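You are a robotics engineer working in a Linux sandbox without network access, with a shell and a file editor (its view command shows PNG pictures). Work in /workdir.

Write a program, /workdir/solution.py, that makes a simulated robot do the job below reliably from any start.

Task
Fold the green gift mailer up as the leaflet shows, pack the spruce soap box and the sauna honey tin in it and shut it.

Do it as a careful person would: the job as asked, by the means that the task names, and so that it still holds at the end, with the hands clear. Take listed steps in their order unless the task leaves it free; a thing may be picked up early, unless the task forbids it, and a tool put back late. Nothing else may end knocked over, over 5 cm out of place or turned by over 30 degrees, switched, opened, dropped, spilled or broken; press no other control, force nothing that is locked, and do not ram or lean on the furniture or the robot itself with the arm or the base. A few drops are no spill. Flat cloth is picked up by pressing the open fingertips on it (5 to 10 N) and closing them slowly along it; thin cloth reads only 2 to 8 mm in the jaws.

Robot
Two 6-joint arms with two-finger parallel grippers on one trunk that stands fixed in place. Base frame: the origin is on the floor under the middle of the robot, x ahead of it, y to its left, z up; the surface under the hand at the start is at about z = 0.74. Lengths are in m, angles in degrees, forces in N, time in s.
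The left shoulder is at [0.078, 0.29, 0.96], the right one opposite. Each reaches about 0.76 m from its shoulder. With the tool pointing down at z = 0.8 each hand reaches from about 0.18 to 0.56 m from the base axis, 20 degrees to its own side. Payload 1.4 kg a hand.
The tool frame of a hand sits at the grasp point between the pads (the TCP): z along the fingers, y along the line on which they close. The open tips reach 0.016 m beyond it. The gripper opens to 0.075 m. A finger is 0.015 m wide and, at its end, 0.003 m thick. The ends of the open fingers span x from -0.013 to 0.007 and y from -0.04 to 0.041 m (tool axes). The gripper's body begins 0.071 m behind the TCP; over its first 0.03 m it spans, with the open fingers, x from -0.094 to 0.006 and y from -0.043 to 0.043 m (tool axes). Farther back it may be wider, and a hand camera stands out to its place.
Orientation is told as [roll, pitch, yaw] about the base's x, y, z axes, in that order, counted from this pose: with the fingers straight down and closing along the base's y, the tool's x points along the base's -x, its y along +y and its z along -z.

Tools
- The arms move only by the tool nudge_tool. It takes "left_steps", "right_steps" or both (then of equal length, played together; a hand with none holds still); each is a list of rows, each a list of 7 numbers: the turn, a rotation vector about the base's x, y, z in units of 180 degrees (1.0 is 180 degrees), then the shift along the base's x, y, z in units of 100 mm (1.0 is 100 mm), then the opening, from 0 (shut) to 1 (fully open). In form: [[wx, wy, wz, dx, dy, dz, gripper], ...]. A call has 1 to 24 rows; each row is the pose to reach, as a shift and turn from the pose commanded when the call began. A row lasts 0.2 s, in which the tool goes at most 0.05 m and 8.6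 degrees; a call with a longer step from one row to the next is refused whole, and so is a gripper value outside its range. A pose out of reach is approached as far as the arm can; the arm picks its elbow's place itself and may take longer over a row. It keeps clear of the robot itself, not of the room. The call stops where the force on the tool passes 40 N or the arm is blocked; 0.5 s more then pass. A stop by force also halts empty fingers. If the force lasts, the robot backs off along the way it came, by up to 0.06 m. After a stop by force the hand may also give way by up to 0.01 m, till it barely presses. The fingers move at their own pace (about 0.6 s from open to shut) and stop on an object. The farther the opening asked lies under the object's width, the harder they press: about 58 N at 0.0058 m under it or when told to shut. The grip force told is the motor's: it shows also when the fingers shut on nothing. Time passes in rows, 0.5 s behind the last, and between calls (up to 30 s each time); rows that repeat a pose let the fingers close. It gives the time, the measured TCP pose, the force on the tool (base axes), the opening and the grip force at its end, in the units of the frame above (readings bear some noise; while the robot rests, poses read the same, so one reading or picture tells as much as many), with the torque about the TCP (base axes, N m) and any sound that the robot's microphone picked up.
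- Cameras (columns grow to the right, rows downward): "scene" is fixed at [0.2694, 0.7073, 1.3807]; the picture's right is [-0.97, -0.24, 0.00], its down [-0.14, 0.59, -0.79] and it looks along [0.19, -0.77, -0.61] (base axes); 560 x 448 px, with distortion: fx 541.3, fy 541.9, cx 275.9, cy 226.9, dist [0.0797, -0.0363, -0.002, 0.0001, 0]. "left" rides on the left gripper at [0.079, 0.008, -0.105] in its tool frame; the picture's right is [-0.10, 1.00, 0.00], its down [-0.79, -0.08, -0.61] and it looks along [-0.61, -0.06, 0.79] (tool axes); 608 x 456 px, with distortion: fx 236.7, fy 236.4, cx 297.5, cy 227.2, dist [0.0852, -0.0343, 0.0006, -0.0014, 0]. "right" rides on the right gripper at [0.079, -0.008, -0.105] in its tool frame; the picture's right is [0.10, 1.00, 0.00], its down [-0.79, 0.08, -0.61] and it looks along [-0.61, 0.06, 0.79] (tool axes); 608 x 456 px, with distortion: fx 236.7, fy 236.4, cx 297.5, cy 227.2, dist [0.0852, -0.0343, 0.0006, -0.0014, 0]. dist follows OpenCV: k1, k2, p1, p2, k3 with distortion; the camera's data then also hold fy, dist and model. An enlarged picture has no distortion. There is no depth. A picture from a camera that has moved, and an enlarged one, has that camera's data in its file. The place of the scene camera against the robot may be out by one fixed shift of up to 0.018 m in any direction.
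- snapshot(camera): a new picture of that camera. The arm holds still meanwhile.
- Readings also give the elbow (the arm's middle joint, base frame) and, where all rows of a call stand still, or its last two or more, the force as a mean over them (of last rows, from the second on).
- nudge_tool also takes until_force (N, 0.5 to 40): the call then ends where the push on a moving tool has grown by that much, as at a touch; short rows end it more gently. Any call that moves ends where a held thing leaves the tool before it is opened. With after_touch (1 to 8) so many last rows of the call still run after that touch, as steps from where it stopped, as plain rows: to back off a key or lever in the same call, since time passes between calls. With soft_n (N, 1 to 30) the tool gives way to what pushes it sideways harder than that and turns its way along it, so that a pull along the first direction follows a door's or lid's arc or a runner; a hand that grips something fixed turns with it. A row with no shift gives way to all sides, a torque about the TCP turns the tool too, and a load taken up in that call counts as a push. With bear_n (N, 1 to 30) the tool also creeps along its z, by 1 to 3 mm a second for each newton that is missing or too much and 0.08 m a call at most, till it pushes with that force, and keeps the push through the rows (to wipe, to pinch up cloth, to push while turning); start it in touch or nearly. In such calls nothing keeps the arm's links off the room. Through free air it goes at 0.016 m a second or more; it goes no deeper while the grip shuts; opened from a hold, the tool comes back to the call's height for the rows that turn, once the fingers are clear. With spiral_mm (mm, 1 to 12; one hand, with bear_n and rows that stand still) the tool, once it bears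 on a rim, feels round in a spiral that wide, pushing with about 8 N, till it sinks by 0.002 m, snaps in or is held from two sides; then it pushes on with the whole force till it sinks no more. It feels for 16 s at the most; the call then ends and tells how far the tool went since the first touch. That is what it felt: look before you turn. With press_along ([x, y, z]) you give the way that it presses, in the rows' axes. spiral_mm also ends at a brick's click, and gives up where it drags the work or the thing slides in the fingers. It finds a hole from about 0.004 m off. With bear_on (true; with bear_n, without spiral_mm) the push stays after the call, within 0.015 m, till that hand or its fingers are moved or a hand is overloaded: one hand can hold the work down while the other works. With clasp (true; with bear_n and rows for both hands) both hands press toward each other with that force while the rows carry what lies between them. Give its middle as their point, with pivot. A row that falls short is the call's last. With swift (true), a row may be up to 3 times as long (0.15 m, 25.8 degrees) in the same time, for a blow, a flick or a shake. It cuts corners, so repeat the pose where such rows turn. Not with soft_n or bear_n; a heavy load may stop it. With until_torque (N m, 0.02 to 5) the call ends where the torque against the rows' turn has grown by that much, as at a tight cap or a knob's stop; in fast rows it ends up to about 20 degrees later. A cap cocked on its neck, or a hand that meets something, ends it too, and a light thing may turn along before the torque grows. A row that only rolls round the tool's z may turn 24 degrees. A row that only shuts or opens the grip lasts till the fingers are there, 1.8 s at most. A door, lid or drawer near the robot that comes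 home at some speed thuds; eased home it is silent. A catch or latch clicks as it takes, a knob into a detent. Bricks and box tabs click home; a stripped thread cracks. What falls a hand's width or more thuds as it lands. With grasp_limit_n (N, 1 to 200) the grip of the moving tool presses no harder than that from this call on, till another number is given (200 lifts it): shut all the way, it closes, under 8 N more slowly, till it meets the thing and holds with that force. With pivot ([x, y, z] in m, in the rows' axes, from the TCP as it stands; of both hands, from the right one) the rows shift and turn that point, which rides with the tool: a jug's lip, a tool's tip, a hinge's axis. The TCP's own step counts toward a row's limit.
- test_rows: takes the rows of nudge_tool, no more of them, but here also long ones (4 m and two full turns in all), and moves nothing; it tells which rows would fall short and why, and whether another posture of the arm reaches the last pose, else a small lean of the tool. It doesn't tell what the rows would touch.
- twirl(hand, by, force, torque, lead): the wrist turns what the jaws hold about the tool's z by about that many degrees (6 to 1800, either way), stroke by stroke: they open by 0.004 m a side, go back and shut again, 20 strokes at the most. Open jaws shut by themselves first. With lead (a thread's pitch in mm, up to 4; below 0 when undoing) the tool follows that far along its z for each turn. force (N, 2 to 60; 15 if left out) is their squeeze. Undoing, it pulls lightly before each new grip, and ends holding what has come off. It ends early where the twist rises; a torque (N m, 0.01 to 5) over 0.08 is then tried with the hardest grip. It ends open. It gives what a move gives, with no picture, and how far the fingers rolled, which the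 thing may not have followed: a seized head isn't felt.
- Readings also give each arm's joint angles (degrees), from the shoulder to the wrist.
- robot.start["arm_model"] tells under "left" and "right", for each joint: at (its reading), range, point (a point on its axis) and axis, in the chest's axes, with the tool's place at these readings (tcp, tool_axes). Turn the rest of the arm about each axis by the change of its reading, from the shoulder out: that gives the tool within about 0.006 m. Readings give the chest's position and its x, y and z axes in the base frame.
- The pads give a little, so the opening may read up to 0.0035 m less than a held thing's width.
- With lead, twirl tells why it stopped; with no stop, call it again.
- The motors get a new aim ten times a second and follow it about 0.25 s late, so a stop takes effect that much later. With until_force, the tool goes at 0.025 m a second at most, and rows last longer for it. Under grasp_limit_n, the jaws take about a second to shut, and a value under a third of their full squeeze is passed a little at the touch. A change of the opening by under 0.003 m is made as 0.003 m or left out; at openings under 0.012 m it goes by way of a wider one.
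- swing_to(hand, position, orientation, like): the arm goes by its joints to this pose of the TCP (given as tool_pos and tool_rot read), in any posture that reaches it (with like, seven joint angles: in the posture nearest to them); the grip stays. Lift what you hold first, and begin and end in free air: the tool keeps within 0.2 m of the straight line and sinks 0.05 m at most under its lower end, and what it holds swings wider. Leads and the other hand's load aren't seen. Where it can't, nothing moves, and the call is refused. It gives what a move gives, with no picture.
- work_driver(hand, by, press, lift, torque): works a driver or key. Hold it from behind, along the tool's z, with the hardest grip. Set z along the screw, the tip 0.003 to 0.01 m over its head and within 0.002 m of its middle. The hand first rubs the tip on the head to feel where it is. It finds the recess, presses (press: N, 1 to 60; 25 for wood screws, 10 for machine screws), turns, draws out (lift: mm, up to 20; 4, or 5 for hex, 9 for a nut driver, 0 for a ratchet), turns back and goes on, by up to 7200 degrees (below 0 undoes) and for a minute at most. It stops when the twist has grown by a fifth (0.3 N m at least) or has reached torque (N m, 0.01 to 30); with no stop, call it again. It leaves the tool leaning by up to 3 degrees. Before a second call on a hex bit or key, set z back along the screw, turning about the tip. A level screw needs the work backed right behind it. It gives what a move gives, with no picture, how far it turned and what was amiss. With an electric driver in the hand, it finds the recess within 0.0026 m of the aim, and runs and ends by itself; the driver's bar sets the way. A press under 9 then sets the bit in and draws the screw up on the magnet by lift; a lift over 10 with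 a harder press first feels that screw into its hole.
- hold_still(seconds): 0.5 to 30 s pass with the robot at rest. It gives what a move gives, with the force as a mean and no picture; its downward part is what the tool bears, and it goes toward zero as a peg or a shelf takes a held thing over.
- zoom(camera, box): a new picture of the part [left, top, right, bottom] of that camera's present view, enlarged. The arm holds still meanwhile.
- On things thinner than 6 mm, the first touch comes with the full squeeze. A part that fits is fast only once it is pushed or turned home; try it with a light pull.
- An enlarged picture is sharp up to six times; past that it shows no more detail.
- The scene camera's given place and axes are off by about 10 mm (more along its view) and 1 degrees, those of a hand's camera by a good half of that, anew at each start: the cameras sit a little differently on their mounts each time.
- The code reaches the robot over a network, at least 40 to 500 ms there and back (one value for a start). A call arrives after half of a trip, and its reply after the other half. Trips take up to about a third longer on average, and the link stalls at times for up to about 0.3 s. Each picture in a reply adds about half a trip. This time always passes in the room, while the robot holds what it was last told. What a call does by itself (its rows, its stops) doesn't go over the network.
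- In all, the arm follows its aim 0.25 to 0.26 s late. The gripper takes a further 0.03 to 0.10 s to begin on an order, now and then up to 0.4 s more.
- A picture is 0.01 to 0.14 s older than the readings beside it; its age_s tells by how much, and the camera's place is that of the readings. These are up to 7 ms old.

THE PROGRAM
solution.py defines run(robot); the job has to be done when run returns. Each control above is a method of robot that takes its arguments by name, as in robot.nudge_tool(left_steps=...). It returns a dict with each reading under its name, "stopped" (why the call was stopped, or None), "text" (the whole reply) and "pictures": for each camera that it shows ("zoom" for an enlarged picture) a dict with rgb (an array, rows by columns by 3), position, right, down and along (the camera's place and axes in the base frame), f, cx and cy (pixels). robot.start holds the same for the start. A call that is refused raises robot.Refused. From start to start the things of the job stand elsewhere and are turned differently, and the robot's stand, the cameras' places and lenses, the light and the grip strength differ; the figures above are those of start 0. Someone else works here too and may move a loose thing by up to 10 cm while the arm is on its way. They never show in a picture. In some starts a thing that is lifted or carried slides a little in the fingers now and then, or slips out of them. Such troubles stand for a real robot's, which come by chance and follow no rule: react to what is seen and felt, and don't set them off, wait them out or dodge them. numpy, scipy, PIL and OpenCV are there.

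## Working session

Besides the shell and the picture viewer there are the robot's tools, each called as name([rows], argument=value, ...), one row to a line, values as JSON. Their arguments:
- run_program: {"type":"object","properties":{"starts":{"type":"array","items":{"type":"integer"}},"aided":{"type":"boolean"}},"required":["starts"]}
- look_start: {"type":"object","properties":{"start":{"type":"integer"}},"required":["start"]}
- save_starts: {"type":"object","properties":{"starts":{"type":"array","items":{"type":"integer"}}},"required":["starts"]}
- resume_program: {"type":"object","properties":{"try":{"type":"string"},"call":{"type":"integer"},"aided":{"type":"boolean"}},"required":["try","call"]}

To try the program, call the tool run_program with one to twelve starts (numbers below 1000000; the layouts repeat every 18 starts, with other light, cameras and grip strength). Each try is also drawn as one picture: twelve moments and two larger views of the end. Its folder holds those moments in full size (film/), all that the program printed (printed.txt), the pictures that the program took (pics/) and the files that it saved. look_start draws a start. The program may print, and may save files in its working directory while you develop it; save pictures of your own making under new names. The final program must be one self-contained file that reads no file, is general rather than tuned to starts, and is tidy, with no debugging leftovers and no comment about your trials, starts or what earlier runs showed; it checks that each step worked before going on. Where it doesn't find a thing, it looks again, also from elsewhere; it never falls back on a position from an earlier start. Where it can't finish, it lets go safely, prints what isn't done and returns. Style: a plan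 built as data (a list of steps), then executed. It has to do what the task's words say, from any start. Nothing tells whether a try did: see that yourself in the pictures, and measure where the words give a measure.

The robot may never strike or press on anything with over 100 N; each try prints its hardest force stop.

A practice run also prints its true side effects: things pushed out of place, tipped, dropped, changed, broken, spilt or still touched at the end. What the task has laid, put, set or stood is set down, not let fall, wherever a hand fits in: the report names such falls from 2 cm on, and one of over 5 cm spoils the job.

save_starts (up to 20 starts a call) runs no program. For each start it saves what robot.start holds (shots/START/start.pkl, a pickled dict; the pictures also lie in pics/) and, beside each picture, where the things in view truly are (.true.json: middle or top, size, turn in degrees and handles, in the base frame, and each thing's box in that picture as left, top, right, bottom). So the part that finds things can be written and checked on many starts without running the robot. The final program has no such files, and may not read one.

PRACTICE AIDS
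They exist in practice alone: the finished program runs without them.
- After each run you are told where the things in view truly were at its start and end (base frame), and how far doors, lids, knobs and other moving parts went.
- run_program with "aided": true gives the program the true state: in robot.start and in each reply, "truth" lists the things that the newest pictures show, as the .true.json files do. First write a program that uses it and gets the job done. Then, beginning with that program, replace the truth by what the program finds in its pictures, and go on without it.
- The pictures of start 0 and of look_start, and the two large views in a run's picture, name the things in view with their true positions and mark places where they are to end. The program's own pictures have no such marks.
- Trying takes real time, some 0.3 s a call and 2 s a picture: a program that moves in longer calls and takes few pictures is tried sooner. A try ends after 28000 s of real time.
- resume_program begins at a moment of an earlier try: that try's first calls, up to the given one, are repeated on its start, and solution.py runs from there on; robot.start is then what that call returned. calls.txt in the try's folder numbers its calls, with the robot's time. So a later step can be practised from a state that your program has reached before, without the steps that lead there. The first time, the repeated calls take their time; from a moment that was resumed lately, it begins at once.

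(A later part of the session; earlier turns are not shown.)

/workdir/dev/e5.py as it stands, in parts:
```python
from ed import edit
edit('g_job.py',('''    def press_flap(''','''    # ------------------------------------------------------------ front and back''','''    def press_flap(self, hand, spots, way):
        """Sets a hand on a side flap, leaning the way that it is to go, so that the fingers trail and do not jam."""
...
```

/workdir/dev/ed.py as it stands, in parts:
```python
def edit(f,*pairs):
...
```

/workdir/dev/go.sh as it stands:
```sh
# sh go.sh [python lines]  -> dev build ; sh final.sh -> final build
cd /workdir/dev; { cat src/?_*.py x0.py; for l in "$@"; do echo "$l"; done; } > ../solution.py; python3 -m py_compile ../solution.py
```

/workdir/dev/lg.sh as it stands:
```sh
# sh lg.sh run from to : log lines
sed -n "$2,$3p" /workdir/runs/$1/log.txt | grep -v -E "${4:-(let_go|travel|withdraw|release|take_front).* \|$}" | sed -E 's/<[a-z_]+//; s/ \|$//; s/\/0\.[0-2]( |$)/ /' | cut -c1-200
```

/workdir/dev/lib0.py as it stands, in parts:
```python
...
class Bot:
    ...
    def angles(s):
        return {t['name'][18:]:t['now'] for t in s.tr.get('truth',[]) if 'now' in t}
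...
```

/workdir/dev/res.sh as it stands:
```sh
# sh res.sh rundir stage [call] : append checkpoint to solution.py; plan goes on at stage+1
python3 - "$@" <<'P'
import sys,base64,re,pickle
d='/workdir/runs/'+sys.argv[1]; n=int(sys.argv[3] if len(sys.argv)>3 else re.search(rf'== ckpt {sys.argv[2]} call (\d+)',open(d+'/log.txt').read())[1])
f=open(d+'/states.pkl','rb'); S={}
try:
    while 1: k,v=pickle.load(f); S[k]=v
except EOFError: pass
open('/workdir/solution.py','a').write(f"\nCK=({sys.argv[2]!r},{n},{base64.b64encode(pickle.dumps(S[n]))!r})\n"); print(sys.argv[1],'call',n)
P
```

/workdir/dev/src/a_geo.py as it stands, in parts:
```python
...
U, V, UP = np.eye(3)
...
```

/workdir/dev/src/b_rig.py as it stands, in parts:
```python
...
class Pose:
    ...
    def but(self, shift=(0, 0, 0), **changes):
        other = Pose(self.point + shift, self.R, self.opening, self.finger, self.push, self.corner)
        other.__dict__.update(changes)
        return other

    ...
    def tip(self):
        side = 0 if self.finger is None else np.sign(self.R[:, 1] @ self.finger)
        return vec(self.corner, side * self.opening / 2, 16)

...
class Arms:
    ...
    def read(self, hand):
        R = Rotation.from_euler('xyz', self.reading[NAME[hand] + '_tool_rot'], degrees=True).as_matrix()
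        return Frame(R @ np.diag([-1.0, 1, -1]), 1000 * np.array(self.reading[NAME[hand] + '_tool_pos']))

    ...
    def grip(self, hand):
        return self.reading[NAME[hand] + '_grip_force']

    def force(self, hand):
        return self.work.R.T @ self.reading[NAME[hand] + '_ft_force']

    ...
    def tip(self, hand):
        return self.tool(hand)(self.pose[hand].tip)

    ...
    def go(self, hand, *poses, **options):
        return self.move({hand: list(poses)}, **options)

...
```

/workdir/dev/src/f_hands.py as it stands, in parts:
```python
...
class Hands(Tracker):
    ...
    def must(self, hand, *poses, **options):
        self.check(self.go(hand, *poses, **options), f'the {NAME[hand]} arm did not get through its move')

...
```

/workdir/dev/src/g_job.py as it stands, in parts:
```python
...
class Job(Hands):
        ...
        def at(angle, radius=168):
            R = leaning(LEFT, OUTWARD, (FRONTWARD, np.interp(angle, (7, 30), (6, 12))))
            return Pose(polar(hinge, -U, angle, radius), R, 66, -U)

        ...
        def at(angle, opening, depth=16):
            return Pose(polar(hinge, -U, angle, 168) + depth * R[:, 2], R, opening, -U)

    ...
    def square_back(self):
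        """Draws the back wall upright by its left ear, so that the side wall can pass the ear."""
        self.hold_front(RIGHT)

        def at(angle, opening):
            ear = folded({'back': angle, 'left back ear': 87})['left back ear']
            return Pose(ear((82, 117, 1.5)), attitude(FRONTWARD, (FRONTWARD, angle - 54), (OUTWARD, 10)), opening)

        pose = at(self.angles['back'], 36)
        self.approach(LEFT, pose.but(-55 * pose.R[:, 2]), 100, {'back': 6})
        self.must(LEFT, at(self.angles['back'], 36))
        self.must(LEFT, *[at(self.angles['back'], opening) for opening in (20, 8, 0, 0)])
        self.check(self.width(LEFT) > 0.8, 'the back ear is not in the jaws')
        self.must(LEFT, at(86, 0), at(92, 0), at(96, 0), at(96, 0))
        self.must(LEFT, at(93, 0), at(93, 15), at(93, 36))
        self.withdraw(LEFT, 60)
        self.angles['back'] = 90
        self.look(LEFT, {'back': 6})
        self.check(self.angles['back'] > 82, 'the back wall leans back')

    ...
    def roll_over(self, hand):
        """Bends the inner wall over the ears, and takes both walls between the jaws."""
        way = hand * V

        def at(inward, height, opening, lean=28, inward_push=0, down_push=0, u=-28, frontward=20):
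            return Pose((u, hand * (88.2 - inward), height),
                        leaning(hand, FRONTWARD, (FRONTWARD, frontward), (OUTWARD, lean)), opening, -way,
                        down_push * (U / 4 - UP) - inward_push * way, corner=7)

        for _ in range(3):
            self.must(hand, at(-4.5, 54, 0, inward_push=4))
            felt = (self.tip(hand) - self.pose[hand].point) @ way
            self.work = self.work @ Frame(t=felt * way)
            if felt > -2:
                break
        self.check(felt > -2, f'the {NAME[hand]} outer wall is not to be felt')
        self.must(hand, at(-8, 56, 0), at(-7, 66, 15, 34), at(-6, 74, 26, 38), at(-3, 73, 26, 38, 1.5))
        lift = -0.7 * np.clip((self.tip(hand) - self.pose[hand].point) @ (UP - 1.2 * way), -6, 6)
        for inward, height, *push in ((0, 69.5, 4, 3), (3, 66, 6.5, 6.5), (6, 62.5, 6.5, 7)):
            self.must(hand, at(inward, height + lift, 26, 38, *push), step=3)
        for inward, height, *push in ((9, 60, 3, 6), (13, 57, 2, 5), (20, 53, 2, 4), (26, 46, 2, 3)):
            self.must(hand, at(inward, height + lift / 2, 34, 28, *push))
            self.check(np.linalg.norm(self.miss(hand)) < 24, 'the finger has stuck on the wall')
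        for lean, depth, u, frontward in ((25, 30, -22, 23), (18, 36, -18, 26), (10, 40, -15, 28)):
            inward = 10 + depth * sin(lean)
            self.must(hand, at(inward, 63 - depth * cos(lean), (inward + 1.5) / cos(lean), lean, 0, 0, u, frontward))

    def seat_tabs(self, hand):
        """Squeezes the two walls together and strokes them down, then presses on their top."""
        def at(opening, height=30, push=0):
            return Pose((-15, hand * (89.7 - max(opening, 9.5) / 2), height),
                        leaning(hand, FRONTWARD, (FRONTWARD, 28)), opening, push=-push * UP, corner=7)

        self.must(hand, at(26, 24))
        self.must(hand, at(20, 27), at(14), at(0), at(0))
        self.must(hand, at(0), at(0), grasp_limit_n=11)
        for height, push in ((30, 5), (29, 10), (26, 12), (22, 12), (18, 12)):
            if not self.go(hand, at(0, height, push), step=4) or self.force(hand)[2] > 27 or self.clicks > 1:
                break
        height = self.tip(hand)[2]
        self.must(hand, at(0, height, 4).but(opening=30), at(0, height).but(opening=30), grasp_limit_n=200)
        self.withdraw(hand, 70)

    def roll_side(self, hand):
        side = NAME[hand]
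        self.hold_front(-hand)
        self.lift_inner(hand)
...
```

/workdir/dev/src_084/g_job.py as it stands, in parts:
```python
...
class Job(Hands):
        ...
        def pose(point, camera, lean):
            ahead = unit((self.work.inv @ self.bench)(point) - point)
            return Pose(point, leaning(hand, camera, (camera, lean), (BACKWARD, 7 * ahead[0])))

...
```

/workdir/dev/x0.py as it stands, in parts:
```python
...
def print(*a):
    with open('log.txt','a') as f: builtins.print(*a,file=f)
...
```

```bash
cd /workdir/dev && for r in 094_start21:218 094_start30:220 094_start35:196; do n=${r#*:}; echo "# $r"; sh lg.sh ${r%:*} $((n-12)) $((n+1)) | cut -c1-120; done
```

```text
# 094_start21:218
230 settle l -18,227,12 e-3,-1,1 F1,1,0 g0/43.2
231 settle l -11,228,12 e1,-1,2 F-4,0,1 g0/43.0
232 settle l -14,229,10 e1,0,2 F1,0,0 g0/43.0
233 stand_outer l -18,151,8 e-3,-2,2 F-4,3,2 g0/43.2 | li=34 lo=15 lt=12
234 stand_outer l -16,139,29 e-1,-3,5 F4,0,-4 g0/43.0 | li=20 lo=37 lt=6
235 stand_outer l -16,94,53 e-1,3,-2 F-3,3,1 g0/43.2 | B=85 lbe=90 li=16 lo=90 lt=2
236 roll_over l -28,91,54 e0,-1,0 F6,3,-2 g0/42.9
237 roll_over l -30,94,69 e-2,2,-4 F1,2,-1 g26 
238 roll_over l -31,92,69 e-3,4,-5 F-1,8,3 g26 | lt=7
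239 roll_over l -31,90,66 e-3,5,-5 F-2,12,13 g26 | lbe=100 lfe=112 lt=14
240 roll_over l -20,87,65 e8,5,-2 F1,11,11 g26 | lfe=116 lt=27 M(400,-167,0,-14,0)
241 roll_over l -11,86,64 e17,7,2 F-2,11,13 g34 | lt=35
Trouble in the step "roll the left side over its ears": the finger has stuck on the wall.
243 let_go l -5,105,56 e20,3,12 F0,8,12 g42 | lfe=114 lt=57
# 094_start30:220
232 stand_outer l -18,152,8 e-3,-1,0 F-3,5,0 g0/42.5 | li=35 lo=12 lt=14
233 stand_outer l -17,139,27 e-2,-2,3 F4,2,-2 g0/42.2 | li=20 lo=34 lt=8
234 stand_outer l -15,93,53 e0,2,-1 F0,3,-1 g0/42.5 | B=83 lbe=90 li=18 lo=90 lt=5
235 roll_over l -27,90,56 e1,-3,2 F6,3,-2 g0/42.1
236 roll_over l -28,92,56 e0,-1,2 F0,7,-2 g0/42.3
237 roll_over l -29,94,68 e-1,3,-5 F1,2,-2 g26 
238 roll_over l -30,92,68 e-2,4,-6 F-4,8,2 g26 | lt=10
239 roll_over l -31,89,66 e-3,4,-4 F-2,12,14 g26 | lbe=98 lfe=114 lt=17
240 roll_over l -18,87,65 e10,5,-2 F-2,12,10 g26 | lfe=117 lt=32
241 roll_over l -14,85,63 e14,6,1 F0,8,11 g34 | lt=67
242 roll_over l -15,84,60 e13,9,1 F-2,12,17 g34 | lt=83
243 roll_over l -15,82,60 e13,13,5 F-4,19,25 g34 
Trouble in the step "roll the left side over its ears": the finger has stuck on the wall.
245 let_go l -12,85,48 e8,-1,5 F-2,1,3 g42 | lbe=92 lfe=90 li=29
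# 094_start35:196
201 stand_outer l -18,237,15 e-3,3,-3 F0,-1,1 g0/36.8
202 settle l -17,228,11 e-2,0,1 F1,0,0 g0/37.6
203 stand_outer l -16,152,10 e-1,-1,3 F-3,3,3 g0/37.1 | li=28 lo=13 lt=20
204 stand_outer l -16,140,28 e-1,-2,3 F-1,2,-3 g0/37.2 | li=17 lo=33 lt=12
205 stand_outer l -13,93,55 e2,1,1 F-4,4,2 g0/37.4 | B=86 lbe=90 lfe=90 li=12 lo=90 lt=7
206 roll_over l -31,89,55 e-3,-3,1 F4,2,-2 g0/36.9
207 roll_over l -32,92,55 e-4,-1,1 F-4,8,0 g0/36.9
208 roll_over l -30,93,68 e-2,2,-5 F0,2,-2 g26 
209 roll_over l -31,92,67 e-3,3,-7 F0,6,4 g26 | lt=11
210 roll_over l -31,89,64 e-3,4,-6 F-4,11,12 g26 | lbe=100 lfe=107 lt=19
211 roll_over l -19,87,63 e9,5,-4 F-2,11,11 g26 | lbe=102 lfe=113 lt=33
212 roll_over l -12,86,62 e16,6,0 F-1,10,12 g34 | lt=48
Trouble in the step "roll the left side over its ears": the finger has stuck on the wall.
214 let_go l -7,104,54 e17,1,11 F-2,9,12 g42 | lt=69
```

```bash
cd /workdir/dev && cat > ro.py <<'P'
import glob,re,sys
R=[]
for d in sorted(sum([glob.glob(f'../runs/{p}_*') for p in sys.argv[1:]],[])):
    L=open(d+'/log.txt').read().split('\n'); A={}; seen=set(); i=0
    st=[]
    for l in L:
        if not l.startswith('=='):
            for k,v in re.findall(r' (\w+)=(-?\d+)(?= |$)',l.split('|')[-1]): A[k]=int(v)
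        st.append(dict(A))
    for i,l in enumerate(L):
        m=re.match(r'\d+ roll_over\S* (\w) (\S+) e(\S+) F(\S+) g26',l)
        if m and m[1] not in seen:
            h=m[1]; seen.add(h); p=eval(m[2]); e=eval(m[3])
            m2=[re.match(r'\d+ roll_over\S* (\w) (\S+) e(\S+) F(\S+)',L[i+k]) for k in (1,2,3)]
            stuck=any('stuck' in x for x in L[i:i+10])
            R.append((h,p[2],f"{d[8:11]}_{d[17:]:3s} {h} v{abs(p[1])} z{p[2]} z'{[eval(x[2])[2] if x else 0 for x in m2]} top{[st[i+k].get(h+'t') for k in (0,1,2,3,7)]} in{[st[i+k].get(h+'i') for k in (0,3)]} fe{st[i+2].get(h+'fe')} {'STUCK'*stuck}".replace(', ',',')))
for r in sorted(R): print(r[2])
P
python3 ro.py 091 094 085
```

```text
091_26  l v86 z67 z'[64,62,58] top[32,70,72,80,97] in[25,30] fe92 
091_21  l v93 z68 z'[67,65,64] top[2,6,13,24,87] in[20,20] fe108 
091_27  l v93 z68 z'[68,66,65] top[4,8,12,33,83] in[18,18] fe109 
094_30  l v94 z68 z'[68,66,65] top[5,10,17,32,83] in[18,18] fe114 STUCK
094_35  l v93 z68 z'[67,64,63] top[7,11,19,33,34] in[12,12] fe107 STUCK
085_16  l v93 z69 z'[68,65,64] top[2,7,12,24,87] in[18,18] fe112 
091_19  l v93 z69 z'[68,65,65] top[6,11,21,27,87] in[16,16] fe116 
094_21  l v94 z69 z'[69,66,65] top[2,7,14,27,27] in[16,16] fe112 STUCK
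085_0   l v88 z70 z'[67,63,59] top[13,42,65,76,99] in[26,34] fe90 
085_12  l v93 z70 z'[70,67,63] top[6,13,38,74,96] in[17,21] fe89 
085_32  l v93 z70 z'[69,67,63] top[9,15,32,65,92] in[14,21] fe98 
094_18  l v93 z70 z'[69,66,62] top[3,10,38,74,92] in[20,27] fe90 
085_6   l v92 z71 z'[70,67,64] top[6,13,42,68,94] in[18,25] fe96 
091_13  l v92 z71 z'[70,67,63] top[6,11,35,68,92] in[17,25] fe96 
091_22  l v91 z71 z'[70,65,61] top[11,22,49,72,93] in[12,19] fe94 
091_23  l v92 z71 z'[70,67,65] top[5,13,34,58,78] in[18,28] fe101 
094_24  l v93 z71 z'[70,66,62] top[7,17,53,82,94] in[20,23] fe96 
094_26  l v92 z71 z'[70,67,64] top[5,15,36,67,92] in[18,26] fe96 
094_29  l v93 z71 z'[70,67,62] top[11,19,42,78,99] in[9,14] fe90 
094_33  l v92 z71 z'[71,67,63] top[13,22,48,77,89] in[9,14] fe98 
085_11  l v92 z72 z'[71,66,62] top[9,23,55,76,98] in[11,19] fe90 
085_2   l v90 z72 z'[71,67,62] top[10,20,45,71,99] in[12,22] fe91 
091_16  l v92 z72 z'[70,66,63] top[5,14,49,69,94] in[18,26] fe96 
085_13  l v92 z73 z'[71,66,63] top[7,17,50,68,95] in[17,28] fe92 
091_0   l v92 z73 z'[71,66,63] top[7,17,47,66,98] in[16,26] fe89 
091_25  l v91 z73 z'[71,66,62] top[3,14,48,65,91] in[20,31] fe91 
094_20  l v91 z74 z'[71,65,62] top[3,18,52,62,96] in[17,32] fe91 
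091_22  r v93 z71 z'[70,68,65] top[5,14,50,75,94] in[19,22] fe90 
094_26  r v92 z71 z'[71,67,63] top[8,20,54,88,99] in[16,21] fe90 
085_2   r v92 z72 z'[72,69,65] top[8,16,35,64,96] in[16,26] fe90 
091_27  r v91 z72 z'[70,66,63] top[5,20,50,66,92] in[19,29] fe89 
094_24  r v91 z72 z'[71,67,64] top[3,13,44,62,90] in[23,32] fe90 
085_11  r v91 z73 z'[71,68,65] top[6,19,46,63,90] in[18,28] fe88 
085_12  r v91 z73 z'[71,67,63] top[6,18,43,67,95] in[16,27] fe89 
085_13  r v91 z73 z'[69,62,58] top[69,75,75,80,87] in[22,24] fe88 
085_16  r v93 z73 z'[72,68,65] top[6,19,45,68,99] in[11,24] fe89 
085_6   r v91 z73 z'[71,67,64] top[3,16,41,59,92] in[20,32] fe88 
091_0   r v92 z73 z'[71,67,64] top[4,17,44,62,91] in[19,31] fe90 
091_19  r v93 z73 z'[71,68,64] top[11,23,47,74,99] in[7,13] fe89 
091_25  r v92 z73 z'[72,68,64] top[7,18,42,69,99] in[15,24] fe90 
091_26  r v92 z73 z'[72,69,64] top[9,21,44,72,99] in[12,20] fe89 
094_20  r v91 z73 z'[71,68,63] top[13,27,52,74,99] in[8,14] fe90 
094_21  r v91 z73 z'[71,68,64] top[8,22,42,72,99] in[14,22] fe90 
085_0   r v92 z74 z'[72,69,65] top[6,14,32,56,96] in[16,28] fe90 
085_32  r v91 z74 z'[72,68,64] top[5,18,38,61,97] in[18,31] fe89 
091_13  r v92 z74 z'[72,69,65] top[7,19,38,62,97] in[17,27] fe90 
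091_16  r v91 z74 z'[72,68,63] top[6,19,46,72,98] in[16,26] fe89 
091_21  r v90 z74 z'[71,68,64] top[12,28,51,74,100] in[8,13] fe88 
091_23  r v92 z74 z'[71,68,63] top[12,24,43,74,99] in[10,15] fe88 
094_18  r v91 z74 z'[72,68,64] top[11,21,44,65,99] in[12,20] fe89 
094_30  r v91 z74 z'[71,67,63] top[6,20,46,67,96] in[17,29] fe90 
094_35  r v92 z74 z'[72,68,64] top[10,25,50,74,99] in[8,16] fe90 
094_29  r v90 z75 z'[72,68,63] top[6,20,41,64,93] in[17,31] fe90 
```

```bash
cd /workdir/dev && cat ed.py && cp -r src src_094 && python3 - <<'P'
from ed import edit
edit('g_job.py',
("self.angles['back'] > 82, 'the back wall leans back'","self.angles['back'] > 78, 'the back wall leans back'"),
("""        self.must(hand, at(-8, 56, 0), at(-7, 66, 15, 34), at(-6, 74, 26, 38), at(-3, 73, 26, 38, 1.5))
        lift = -0.7 * np.clip((self.tip(hand) - self.pose[hand].point) @ (UP - 1.2 * way), -6, 6)
""","""        self.must(hand, at(-8, 56, 0), at(-7, 66, 15, 34))
        lift = 0.0
        for _ in range(3):
            self.must(hand, at(-6, 74 + 2 * lift, 26, 38), at(-3, 73 + 2 * lift, 26, 38, 1.5))
            low = np.clip(73.5 - self.tip(hand)[2], -5, 5)
            lift += low / 2
            if low < 2:
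                break
"""),
('''        """Squeezes the two walls together and strokes them down, then presses on their top."""''',
'''        """Squeezes the two walls together, eases the grip and strokes the inner wall down, harder if need be."""'''),
("""        self.must(hand, at(26, 24))
        self.must(hand, at(20, 27), at(14), at(0), at(0))
        self.must(hand, at(0), at(0), grasp_limit_n=11)
        for height, push in ((30, 5), (29, 10), (26, 12), (22, 12), (18, 12)):
            if not self.go(hand, at(0, height, push), step=4) or self.force(hand)[2] > 27 or self.clicks > 1:
                break
        height = self.tip(hand)[2]
        self.must(hand, at(0, height, 4).but(opening=30), at(0, height).but(opening=30), grasp_limit_n=200)
""","""        self.must(hand, at(26, 24))
        for squeeze in (11, 13, 16):
            self.must(hand, at(20, 27), at(14), at(0), at(0), at(0))
            self.must(hand, at(0), at(0), grasp_limit_n=squeeze)
            for height, push in ((30, 5), (29, 10), (26, 12), (22, 12), (18, 12)):
                if self.grip(hand) > 26 or self.force(hand)[2] > 27 or self.clicks > 1:
                    break
                self.must(hand, at(0, height, push), step=4)
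            height = self.tip(hand)[2]
            self.must(hand, at(0, height, 4).but(opening=30), at(0, height).but(opening=30), grasp_limit_n=200)
            if self.clicks > 1:
                break
"""))
P
sh go.sh "LAST=15"; sh res.sh 094_start33 11;  grep -n "ckpt 11" ../runs/094_start3[05]/log.txt | cut -c1-80
```

```text
def edit(f,*pairs):
    s=open('/workdir/dev/src/'+f).read()
    for p in pairs:
        if len(p)==2:
            assert s.count(p[0])==1,(s.count(p[0]),p[0]); s=s.replace(*p)
        else:
            i=s.index(p[0]); j=s.index(p[1],i) if p[1] else len(s); s=s[:i]+p[2]+s[j:]
    open('/workdir/dev/src/'+f,'w').write(s)
094_start33 call 171
../runs/094_start30/log.txt:191:== ckpt 11 call 214 t=238.3 set the back wall sq
../runs/094_start35/log.txt:167:== ckpt 11 call 183 t=214.5 set the back wall sq
```

```bash
cd /workdir/dev && sh go.sh
```

```text
(no output)
```

run_program(starts=[28,33,35,27,31,34,36,37,38,39], aided=true)

```text
start 28: the program ran to its end; ended at 587 s after 472 calls; force stops 0; side effects: none; picture: runs/095_start28/film.png
truly, at the start (base frame, m): green gift mailer middle [0.305, -0.172, 0.741], turned -117.0 degrees; spruce soap box middle [0.327, 0.246, 0.753], turned -124.0 degrees; green gift mailer inside top [0.308, -0.174, 0.743], turned -117.0 degrees; sauna honey tin middle [0.399, 0.188, 0.753], turned -134.0 degrees; water jug middle [0.385, 0.72, 0.912], turned -70.0 degrees; green gift mailer front wall middle [0.229, -0.134, 0.741], turned to 0.0 degrees (shut 90.0, open 0.0); green gift mailer back wall middle [0.38, -0.21, 0.741], turned to -0.0 degrees (shut 90.0, open 0.0); green gift mailer left outer wall middle [0.358, -0.065, 0.741], turned to -0.0 degrees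 (shut 90.0, open 0.0); green gift mailer left front ear middle [0.279, -0.037, 0.741], turned to -0.0 degrees (shut 90.0, open 0.0); green gift mailer right outer wall middle [0.251, -0.278, 0.741], turned to -0.0 degrees (shut 90.0, open 0.0); green gift mailer right front ear middle [0.182, -0.232, 0.741], turned to -0.0 degrees (shut 90.0, open 0.0); green gift mailer left back ear middle [0.428, -0.112, 0.741], turned to 0.0 degrees (shut 90.0, open 0.0); green gift mailer left wall top middle [0.373, -0.035, 0.741], turned to 0.0 degrees (shut 90.0, open 0.0); green gift mailer right back ear middle [0.33, -0.306, 0.741], turned to 0.0 degrees (shut 90.0, open 0.0); green gift mailer right wall top middle [0.236, -0.308, 0.741], turned to 0.0 degrees (shut 90.0, open 0.0); green gift mailer left inner wall middle [0.388, -0.005, 0.741], turned to 0.0 degrees (shut 90.0, open 0.0)
truly, at the end (base frame, m): green gift mailer middle [0.401, -0.072, 0.741], turned -99.0 degrees; spruce soap box middle [0.407, -0.109, 0.752], turned 170.0 degrees; green gift mailer inside top [0.405, -0.073, 0.743], turned -99.0 degrees; sauna honey tin middle [0.41, -0.04, 0.752], turned -126.0 degrees; green gift mailer right wall top middle [0.388, -0.156, 0.803], turned to 79.8 degrees (shut 90.0, open 0.0); green gift mailer right outer wall middle [0.387, -0.16, 0.772], turned to 89.6 degrees (shut 90.0, open 0.0); green gift mailer right lid wing middle [0.39, -0.148, 0.778], turned to 90.9 degrees (shut 90.0, open 0.0); green gift mailer right inner wall middle [0.388, -0.153, 0.774], turned to 99.4 degrees (shut 90.0, open 0.0); green gift mailer left wall top middle [0.415, 0.012, 0.803], turned to 80.5 degrees (shut 90.0, open 0.0); small order tray middle [0.362, 0.218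, 0.745], turned -128.0 degrees; green gift mailer lid middle [0.402, -0.072, 0.8], turned to 91.5 degrees (shut 90.0, open 0.0); green gift mailer left outer wall middle [0.415, 0.015, 0.772], turned to 89.6 degrees (shut 90.0, open 0.0); green gift mailer left inner wall middle [0.414, 0.008, 0.774], turned to 98.7 degrees (shut 90.0, open 0.0); green gift mailer left lid wing middle [0.414, 0.002, 0.778], turned to 93.6 degrees (shut 90.0, open 0.0); green gift mailer tuck flap middle [0.351, -0.064, 0.771], turned to 88.1 degrees (shut 90.0, open 0.0); green gift mailer front wall middle [0.348, -0.064, 0.772], turned to 89.3 degrees (shut 90.0, open 0.0)
truly, parts that move: green gift mailer front wall turns from 90 (shut) to 0 (open) degrees: 0 at the start, -0.1 to 156.3 on the way, 89.3 at the end; green gift mailer back wall turns from 90 (shut) to 0 (open) degrees: -0 at the start, -0 to 156.8 on the way, 91.1 at the end; green gift mailer left outer wall turns from 90 (shut) to 0 (open) degrees: -0 at the start, -0.1 to 90.6 on the way, 89.6 at the end; green gift mailer left front ear turns from 90 (shut) to 0 (open) degrees: -0 at the start, -47 to 166.6 on the way, 89.5 at the end; green gift mailer right outer wall turns from 90 (shut) to 0 (open) degrees: -0 at the start, -0 to 90.4 on the way, 89.6 at the end; green gift mailer right front ear turns from 90 (shut) to 0 (open) degrees: -0 at the start, -47 to 166.4 on the way, 89.5 at the end; green gift mailer left back ear turns from 90 (shut) to 0 (open) degrees: 0 at the start, -51.3 to 160.7 on the way, 89.9 at the end; green gift mailer left wall top turns from 90 (shut) to 0 (open) degrees: 0 at the start, -0.3 to 94.5 on the way, 80.5 at the end

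start 33: the program ran to its end; ended at 499 s after 410 calls; force stops 0; side effects: none; picture: runs/095_start33/film.png
truly, at the start (base frame, m): green gift mailer middle [0.429, -0.151, 0.741], turned -126.0 degrees; spruce soap box middle [0.507, 0.226, 0.753], turned 101.0 degrees; green gift mailer inside top [0.432, -0.154, 0.743], turned -126.0 degrees; sauna honey tin middle [0.415, 0.214, 0.753], turned 91.0 degrees; green gift mailer front wall middle [0.36, -0.103, 0.741], turned to 0.0 degrees (shut 90.0, open 0.0); green gift mailer right front ear middle [0.298, -0.192, 0.741], turned to -0.0 degrees (shut 90.0, open 0.0); green gift mailer right outer wall middle [0.36, -0.248, 0.741], turned to -0.0 degrees (shut 90.0, open 0.0); green gift mailer left front ear middle [0.424, -0.015, 0.741], turned to -0.0 degrees (shut 90.0, open 0.0); water jug middle [0.485, 0.72, 0.912], turned -70.0 degrees; green gift mailer right wall top middle [0.34, -0.276, 0.741], turned to 0.0 degrees (shut 90.0, open 0.0); green gift mailer right inner wall middle [0.321, -0.303, 0.741], turned to 0.0 degrees (shut 90.0, open 0.0); green gift mailer left outer wall middle [0.498, -0.055, 0.741], turned to -0.0 degrees (shut 90.0, open 0.0); green gift mailer back wall middle [0.498, -0.201, 0.741], turned to -0.0 degrees (shut 90.0, open 0.0); green gift mailer right back ear middle [0.434, -0.288, 0.741], turned to 0.0 degrees (shut 90.0, open 0.0); green gift mailer left wall top middle [0.518, -0.027, 0.741], turned to 0.0 degrees (shut 90.0, open 0.0); green gift mailer left back ear middle [0.56, -0.111, 0.741], turned to 0.0 degrees (shut 90.0, open 0.0)
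truly, at the end (base frame, m): green gift mailer middle [0.399, -0.061, 0.741], turned -101.0 degrees; spruce soap box middle [0.404, -0.099, 0.752], turned 168.0 degrees; green gift mailer inside top [0.403, -0.062, 0.743], turned -101.0 degrees; sauna honey tin middle [0.409, -0.026, 0.752], turned 88.0 degrees; green gift mailer right wall top middle [0.384, -0.145, 0.803], turned to 80.0 degrees (shut 90.0, open 0.0); green gift mailer right outer wall middle [0.383, -0.148, 0.772], turned to 89.6 degrees (shut 90.0, open 0.0); green gift mailer right inner wall middle [0.384, -0.141, 0.774], turned to 99.2 degrees (shut 90.0, open 0.0); green gift mailer right lid wing middle [0.387, -0.135, 0.778], turned to 95.0 degrees (shut 90.0, open 0.0); small order tray middle [0.462, 0.22, 0.745], turned 97.0 degrees; green gift mailer left wall top middle [0.415, 0.023, 0.802], turned to 93.2 degrees (shut 90.0, open 0.0); green gift mailer lid middle [0.4, -0.061, 0.8], turned to 91.5 degrees (shut 90.0, open 0.0); green gift mailer left outer wall middle [0.415, 0.026, 0.772], turned to 89.6 degrees (shut 90.0, open 0.0); green gift mailer left inner wall middle [0.414, 0.019, 0.772], turned to 86.1 degrees (shut 90.0, open 0.0); green gift mailer left lid wing middle [0.414, 0.014, 0.778], turned to 92.8 degrees (shut 90.0, open 0.0); green gift mailer tuck flap middle [0.349, -0.052, 0.771], turned to 88.1 degrees (shut 90.0, open 0.0); green gift mailer front wall middle [0.346, -0.051, 0.772], turned to 89.4 degrees (shut 90.0, open 0.0)
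truly, parts that move: green gift mailer front wall turns from 90 (shut) to 0 (open) degrees: 0 at the start, 0 to 156.6 on the way, 89.4 at the end; green gift mailer right front ear turns from 90 (shut) to 0 (open) degrees: -0 at the start, -47.4 to 164.6 on the way, 89.5 at the end; green gift mailer right outer wall turns from 90 (shut) to 0 (open) degrees: -0 at the start, -0 to 90.4 on the way, 89.6 at the end; green gift mailer left front ear turns from 90 (shut) to 0 (open) degrees: -0 at the start, -47.4 to 167.4 on the way, 90 at the end; green gift mailer right wall top turns from 90 (shut) to 0 (open) degrees: 0 at the start, -0.3 to 99.3 on the way, 80 at the end; green gift mailer right inner wall turns from 90 (shut) to 0 (open) degrees: 0 at the start, 0 to 110.8 on the way, 99.2 at the end; green gift mailer left outer wall turns from 90 (shut) to 0 (open) degrees: -0 at the start, -0 to 90.7 on the way, 89.6 at the end; green gift mailer back wall turns from 90 (shut) to 0 (open) degrees: -0 at the start, -0 to 159.4 on the way, 91 at the end

start 35: the program ran to its end; ended at 518 s after 422 calls; force stops 0; side effects: none; picture: runs/095_start35/film.png
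truly, at the start (base frame, m): green gift mailer middle [0.384, -0.171, 0.741], turned -88.0 degrees; spruce soap box middle [0.391, 0.143, 0.753], turned -112.0 degrees; green gift mailer inside top [0.388, -0.171, 0.743], turned -88.0 degrees; sauna honey tin middle [0.474, 0.103, 0.753], turned -122.0 degrees; water jug middle [0.485, 0.67, 0.912], turned -70.0 degrees; green gift mailer front wall middle [0.3, -0.174, 0.741], turned to 0.0 degrees (shut 90.0, open 0.0); green gift mailer left front ear middle [0.297, -0.065, 0.741], turned to -0.0 degrees (shut 90.0, open 0.0); green gift mailer right front ear middle [0.304, -0.283, 0.741], turned to -0.0 degrees (shut 90.0, open 0.0); green gift mailer left outer wall middle [0.379, -0.052, 0.741], turned to -0.0 degrees (shut 90.0, open 0.0); green gift mailer right outer wall middle [0.388, -0.29, 0.741], turned to -0.0 degrees (shut 90.0, open 0.0); green gift mailer left wall top middle [0.378, -0.018, 0.741], turned to 0.0 degrees (shut 90.0, open 0.0); green gift mailer back wall middle [0.468, -0.168, 0.741], turned to -0.0 degrees (shut 90.0, open 0.0); green gift mailer left inner wall middle [0.377, 0.015, 0.741], turned to 0.0 degrees (shut 90.0, open 0.0); green gift mailer right wall top middle [0.389, -0.324, 0.741], turned to 0.0 degrees (shut 90.0, open 0.0); green gift mailer left back ear middle [0.463, -0.06, 0.741], turned to 0.0 degrees (shut 90.0, open 0.0); green gift mailer right back ear middle [0.471, -0.277, 0.741], turned to 0.0 degrees (shut 90.0, open 0.0)
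truly, at the end (base frame, m): green gift mailer middle [0.398, -0.08, 0.741], turned -102.0 degrees; spruce soap box middle [0.399, -0.113, 0.752], turned -13.0 degrees; green gift mailer inside top [0.402, -0.081, 0.743], turned -102.0 degrees; sauna honey tin middle [0.406, -0.042, 0.752], turned -110.0 degrees; green gift mailer right wall top middle [0.38, -0.163, 0.803], turned to 80.3 degrees (shut 90.0, open 0.0); green gift mailer right outer wall middle [0.379, -0.166, 0.772], turned to 89.6 degrees (shut 90.0, open 0.0); green gift mailer right lid wing middle [0.383, -0.155, 0.778], turned to 90.9 degrees (shut 90.0, open 0.0); green gift mailer right inner wall middle [0.381, -0.159, 0.774], turned to 98.9 degrees (shut 90.0, open 0.0); small order tray middle [0.431, 0.124, 0.745], turned -116.0 degrees; green gift mailer left wall top middle [0.416, 0.003, 0.802], turned to 92.8 degrees (shut 90.0, open 0.0); green gift mailer lid middle [0.399, -0.08, 0.8], turned to 91.5 degrees (shut 90.0, open 0.0); green gift mailer left outer wall middle [0.417, 0.007, 0.772], turned to 89.6 degrees (shut 90.0, open 0.0); green gift mailer left inner wall middle [0.416, 0.0, 0.772], turned to 86.5 degrees (shut 90.0, open 0.0); green gift mailer tuck flap middle [0.348, -0.069, 0.771], turned to 88.1 degrees (shut 90.0, open 0.0); green gift mailer front wall middle [0.345, -0.068, 0.772], turned to 89.3 degrees (shut 90.0, open 0.0); green gift mailer left lid wing middle [0.415, -0.007, 0.778], turned to 95.5 degrees (shut 90.0, open 0.0)
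truly, parts that move: green gift mailer front wall turns from 90 (shut) to 0 (open) degrees: 0 at the start, 0 to 153.5 on the way, 89.3 at the end; green gift mailer left front ear turns from 90 (shut) to 0 (open) degrees: -0 at the start, -38.1 to 169 on the way, 90 at the end; green gift mailer right front ear turns from 90 (shut) to 0 (open) degrees: -0 at the start, -38.1 to 165.6 on the way, 89.5 at the end; green gift mailer left outer wall turns from 90 (shut) to 0 (open) degrees: -0 at the start, -0.1 to 90.5 on the way, 89.6 at the end; green gift mailer right outer wall turns from 90 (shut) to 0 (open) degrees: -0 at the start, -0 to 90.4 on the way, 89.6 at the end; green gift mailer left wall top turns from 90 (shut) to 0 (open) degrees: 0 at the start, -0.3 to 99.1 on the way, 92.8 at the end; green gift mailer back wall turns from 90 (shut) to 0 (open) degrees: -0 at the start, -0 to 163 on the way, 91.1 at the end; green gift mailer left inner wall turns from 90 (shut) to 0 (open) degrees: 0 at the start, 0 to 111.7 on the way, 86.5 at the end

start 27: the program ran to its end; ended at 547 s after 436 calls; force stops 0; side effects: none; picture: runs/095_start27/film.png
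truly, at the start (base frame, m): green gift mailer middle [0.376, -0.231, 0.741], turned -76.0 degrees; spruce soap box middle [0.473, 0.122, 0.753], turned -99.0 degrees; green gift mailer inside top [0.38, -0.23, 0.743], turned -76.0 degrees; sauna honey tin middle [0.563, 0.101, 0.753], turned -109.0 degrees; green gift mailer front wall middle [0.294, -0.251, 0.741], turned to 0.0 degrees (shut 90.0, open 0.0); green gift mailer left front ear middle [0.269, -0.145, 0.741], turned to -0.0 degrees (shut 90.0, open 0.0); green gift mailer left outer wall middle [0.348, -0.115, 0.741], turned to -0.0 degrees (shut 90.0, open 0.0); green gift mailer back wall middle [0.458, -0.211, 0.741], turned to -0.0 degrees (shut 90.0, open 0.0); green gift mailer left wall top middle [0.34, -0.082, 0.741], turned to 0.0 degrees (shut 90.0, open 0.0); green gift mailer right front ear middle [0.321, -0.356, 0.741], turned to -0.0 degrees (shut 90.0, open 0.0); green gift mailer right outer wall middle [0.404, -0.346, 0.741], turned to -0.0 degrees (shut 90.0, open 0.0); green gift mailer left back ear middle [0.431, -0.106, 0.741], turned to 0.0 degrees (shut 90.0, open 0.0); green gift mailer left inner wall middle [0.332, -0.05, 0.741], turned to 0.0 degrees (shut 90.0, open 0.0); green gift mailer right wall top middle [0.412, -0.379, 0.741], turned to 0.0 degrees (shut 90.0, open 0.0); green gift mailer right back ear middle [0.482, -0.317, 0.741], turned to 0.0 degrees (shut 90.0, open 0.0); green gift mailer lid middle [0.539, -0.191, 0.741], turned to -0.0 degrees (shut 90.0, open 0.0)
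truly, at the end (base frame, m): green gift mailer middle [0.394, -0.068, 0.741], turned -99.0 degrees; spruce soap box middle [0.399, -0.105, 0.752], turned -12.0 degrees; green gift mailer inside top [0.398, -0.068, 0.743], turned -99.0 degrees; sauna honey tin middle [0.4, -0.038, 0.752], turned -98.0 degrees; green gift mailer right wall top middle [0.382, -0.152, 0.803], turned to 79.9 degrees (shut 90.0, open 0.0); green gift mailer right outer wall middle [0.381, -0.155, 0.772], turned to 89.6 degrees (shut 90.0, open 0.0); green gift mailer right lid wing middle [0.384, -0.144, 0.778], turned to 90.2 degrees (shut 90.0, open 0.0); green gift mailer right inner wall middle [0.382, -0.148, 0.774], turned to 99.3 degrees (shut 90.0, open 0.0); green gift mailer lid middle [0.395, -0.068, 0.8], turned to 91.5 degrees (shut 90.0, open 0.0); green gift mailer left wall top middle [0.407, 0.017, 0.802], turned to 93.5 degrees (shut 90.0, open 0.0); green gift mailer tuck flap middle [0.344, -0.06, 0.771], turned to 88.1 degrees (shut 90.0, open 0.0); green gift mailer front wall middle [0.341, -0.059, 0.772], turned to 89.4 degrees (shut 90.0, open 0.0); green gift mailer left outer wall middle [0.408, 0.02, 0.772], turned to 89.6 degrees (shut 90.0, open 0.0); green gift mailer back wall middle [0.447, -0.076, 0.772], turned to 91.0 degrees (shut 90.0, open 0.0); green gift mailer left inner wall middle [0.407, 0.013, 0.772], turned to 85.8 degrees (shut 90.0, open 0.0); green gift mailer left lid wing middle [0.407, 0.007, 0.778], turned to 93.5 degrees (shut 90.0, open 0.0)
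truly, parts that move: green gift mailer front wall turns from 90 (shut) to 0 (open) degrees: 0 at the start, 0 to 156.2 on the way, 89.4 at the end; green gift mailer left front ear turns from 90 (shut) to 0 (open) degrees: -0 at the start, -47.2 to 167.9 on the way, 89.5 at the end; green gift mailer left outer wall turns from 90 (shut) to 0 (open) degrees: -0 at the start, -0.1 to 90.5 on the way, 89.6 at the end; green gift mailer back wall turns from 90 (shut) to 0 (open) degrees: -0 at the start, -0 to 159.9 on the way, 91 at the end; green gift mailer left wall top turns from 90 (shut) to 0 (open) degrees: 0 at the start, -0.4 to 98.8 on the way, 93.5 at the end; green gift mailer right front ear turns from 90 (shut) to 0 (open) degrees: -0 at the start, -47.2 to 167.5 on the way, 89.5 at the end; green gift mailer right outer wall turns from 90 (shut) to 0 (open) degrees: -0 at the start, -0 to 90.4 on the way, 89.6 at the end; green gift mailer left back ear turns from 90 (shut) to 0 (open) degrees: 0 at the start, -62.1 to 163.8 on the way, 90 at the end

start 31: the program ran to its end; ended at 512 s after 423 calls; force stops 0; side effects: none; picture: runs/095_start31/film.png
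truly, at the start (base frame, m): green gift mailer middle [0.351, -0.133, 0.741], turned -106.0 degrees; spruce soap box middle [0.27, 0.183, 0.753], turned -91.0 degrees; green gift mailer inside top [0.355, -0.134, 0.743], turned -106.0 degrees; sauna honey tin middle [0.363, 0.175, 0.753], turned -101.0 degrees; water jug middle [0.435, 0.67, 0.912], turned -70.0 degrees; green gift mailer front wall middle [0.27, -0.11, 0.741], turned to 0.0 degrees (shut 90.0, open 0.0); green gift mailer left front ear middle [0.3, -0.006, 0.741], turned to -0.0 degrees (shut 90.0, open 0.0); green gift mailer left outer wall middle [0.383, -0.018, 0.741], turned to -0.0 degrees (shut 90.0, open 0.0); green gift mailer back wall middle [0.432, -0.156, 0.741], turned to -0.0 degrees (shut 90.0, open 0.0); green gift mailer right front ear middle [0.241, -0.215, 0.741], turned to -0.0 degrees (shut 90.0, open 0.0); green gift mailer left wall top middle [0.392, 0.014, 0.741], turned to 0.0 degrees (shut 90.0, open 0.0); green gift mailer right outer wall middle [0.318, -0.247, 0.741], turned to -0.0 degrees (shut 90.0, open 0.0); green gift mailer left back ear middle [0.46, -0.051, 0.741], turned to 0.0 degrees (shut 90.0, open 0.0); green gift mailer left inner wall middle [0.401, 0.046, 0.741], turned to 0.0 degrees (shut 90.0, open 0.0); green gift mailer right wall top middle [0.309, -0.28, 0.741], turned to 0.0 degrees (shut 90.0, open 0.0); green gift mailer right back ear middle [0.401, -0.26, 0.741], turned to 0.0 degrees (shut 90.0, open 0.0)
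truly, at the end (base frame, m): green gift mailer middle [0.391, -0.071, 0.741], turned -102.0 degrees; spruce soap box middle [0.394, -0.108, 0.752], turned -13.0 degrees; green gift mailer inside top [0.395, -0.072, 0.743], turned -102.0 degrees; sauna honey tin middle [0.396, -0.038, 0.752], turned -92.0 degrees; green gift mailer right wall top middle [0.373, -0.155, 0.803], turned to 79.8 degrees (shut 90.0, open 0.0); green gift mailer right outer wall middle [0.372, -0.158, 0.772], turned to 89.6 degrees (shut 90.0, open 0.0); green gift mailer right lid wing middle [0.376, -0.147, 0.778], turned to 90.5 degrees (shut 90.0, open 0.0); green gift mailer right inner wall middle [0.374, -0.151, 0.774], turned to 99.4 degrees (shut 90.0, open 0.0); green gift mailer lid middle [0.391, -0.072, 0.8], turned to 91.5 degrees (shut 90.0, open 0.0); green gift mailer left wall top middle [0.408, 0.012, 0.803], turned to 80.0 degrees (shut 90.0, open 0.0); small order tray middle [0.315, 0.179, 0.745], turned -95.0 degrees; green gift mailer tuck flap middle [0.34, -0.061, 0.771], turned to 88.1 degrees (shut 90.0, open 0.0); green gift mailer front wall middle [0.338, -0.06, 0.772], turned to 89.4 degrees (shut 90.0, open 0.0); green gift mailer left outer wall middle [0.409, 0.015, 0.772], turned to 89.6 degrees (shut 90.0, open 0.0); green gift mailer left inner wall middle [0.408, 0.008, 0.774], turned to 99.2 degrees (shut 90.0, open 0.0); green gift mailer left lid wing middle [0.407, 0.002, 0.778], turned to 93.2 degrees (shut 90.0, open 0.0)
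truly, parts that move: green gift mailer front wall turns from 90 (shut) to 0 (open) degrees: 0 at the start, 0 to 157.1 on the way, 89.4 at the end; green gift mailer left front ear turns from 90 (shut) to 0 (open) degrees: -0 at the start, -50 to 168 on the way, 90 at the end; green gift mailer left outer wall turns from 90 (shut) to 0 (open) degrees: -0 at the start, -0.1 to 90.5 on the way, 89.6 at the end; green gift mailer back wall turns from 90 (shut) to 0 (open) degrees: -0 at the start, -0 to 162.6 on the way, 91 at the end; green gift mailer right front ear turns from 90 (shut) to 0 (open) degrees: -0 at the start, -50 to 166.4 on the way, 89.5 at the end; green gift mailer left wall top turns from 90 (shut) to 0 (open) degrees: 0 at the start, -0.2 to 95.7 on the way, 80 at the end; green gift mailer right outer wall turns from 90 (shut) to 0 (open) degrees: -0 at the start, -0 to 90.5 on the way, 89.6 at the end; green gift mailer left back ear turns from 90 (shut) to 0 (open) degrees: 0 at the start, -73.4 to 157.9 on the way, 90 at the end

start 34: the program ran to its end; ended at 582 s after 458 calls; force stops 0; side effects: none; picture: runs/095_start34/film.png
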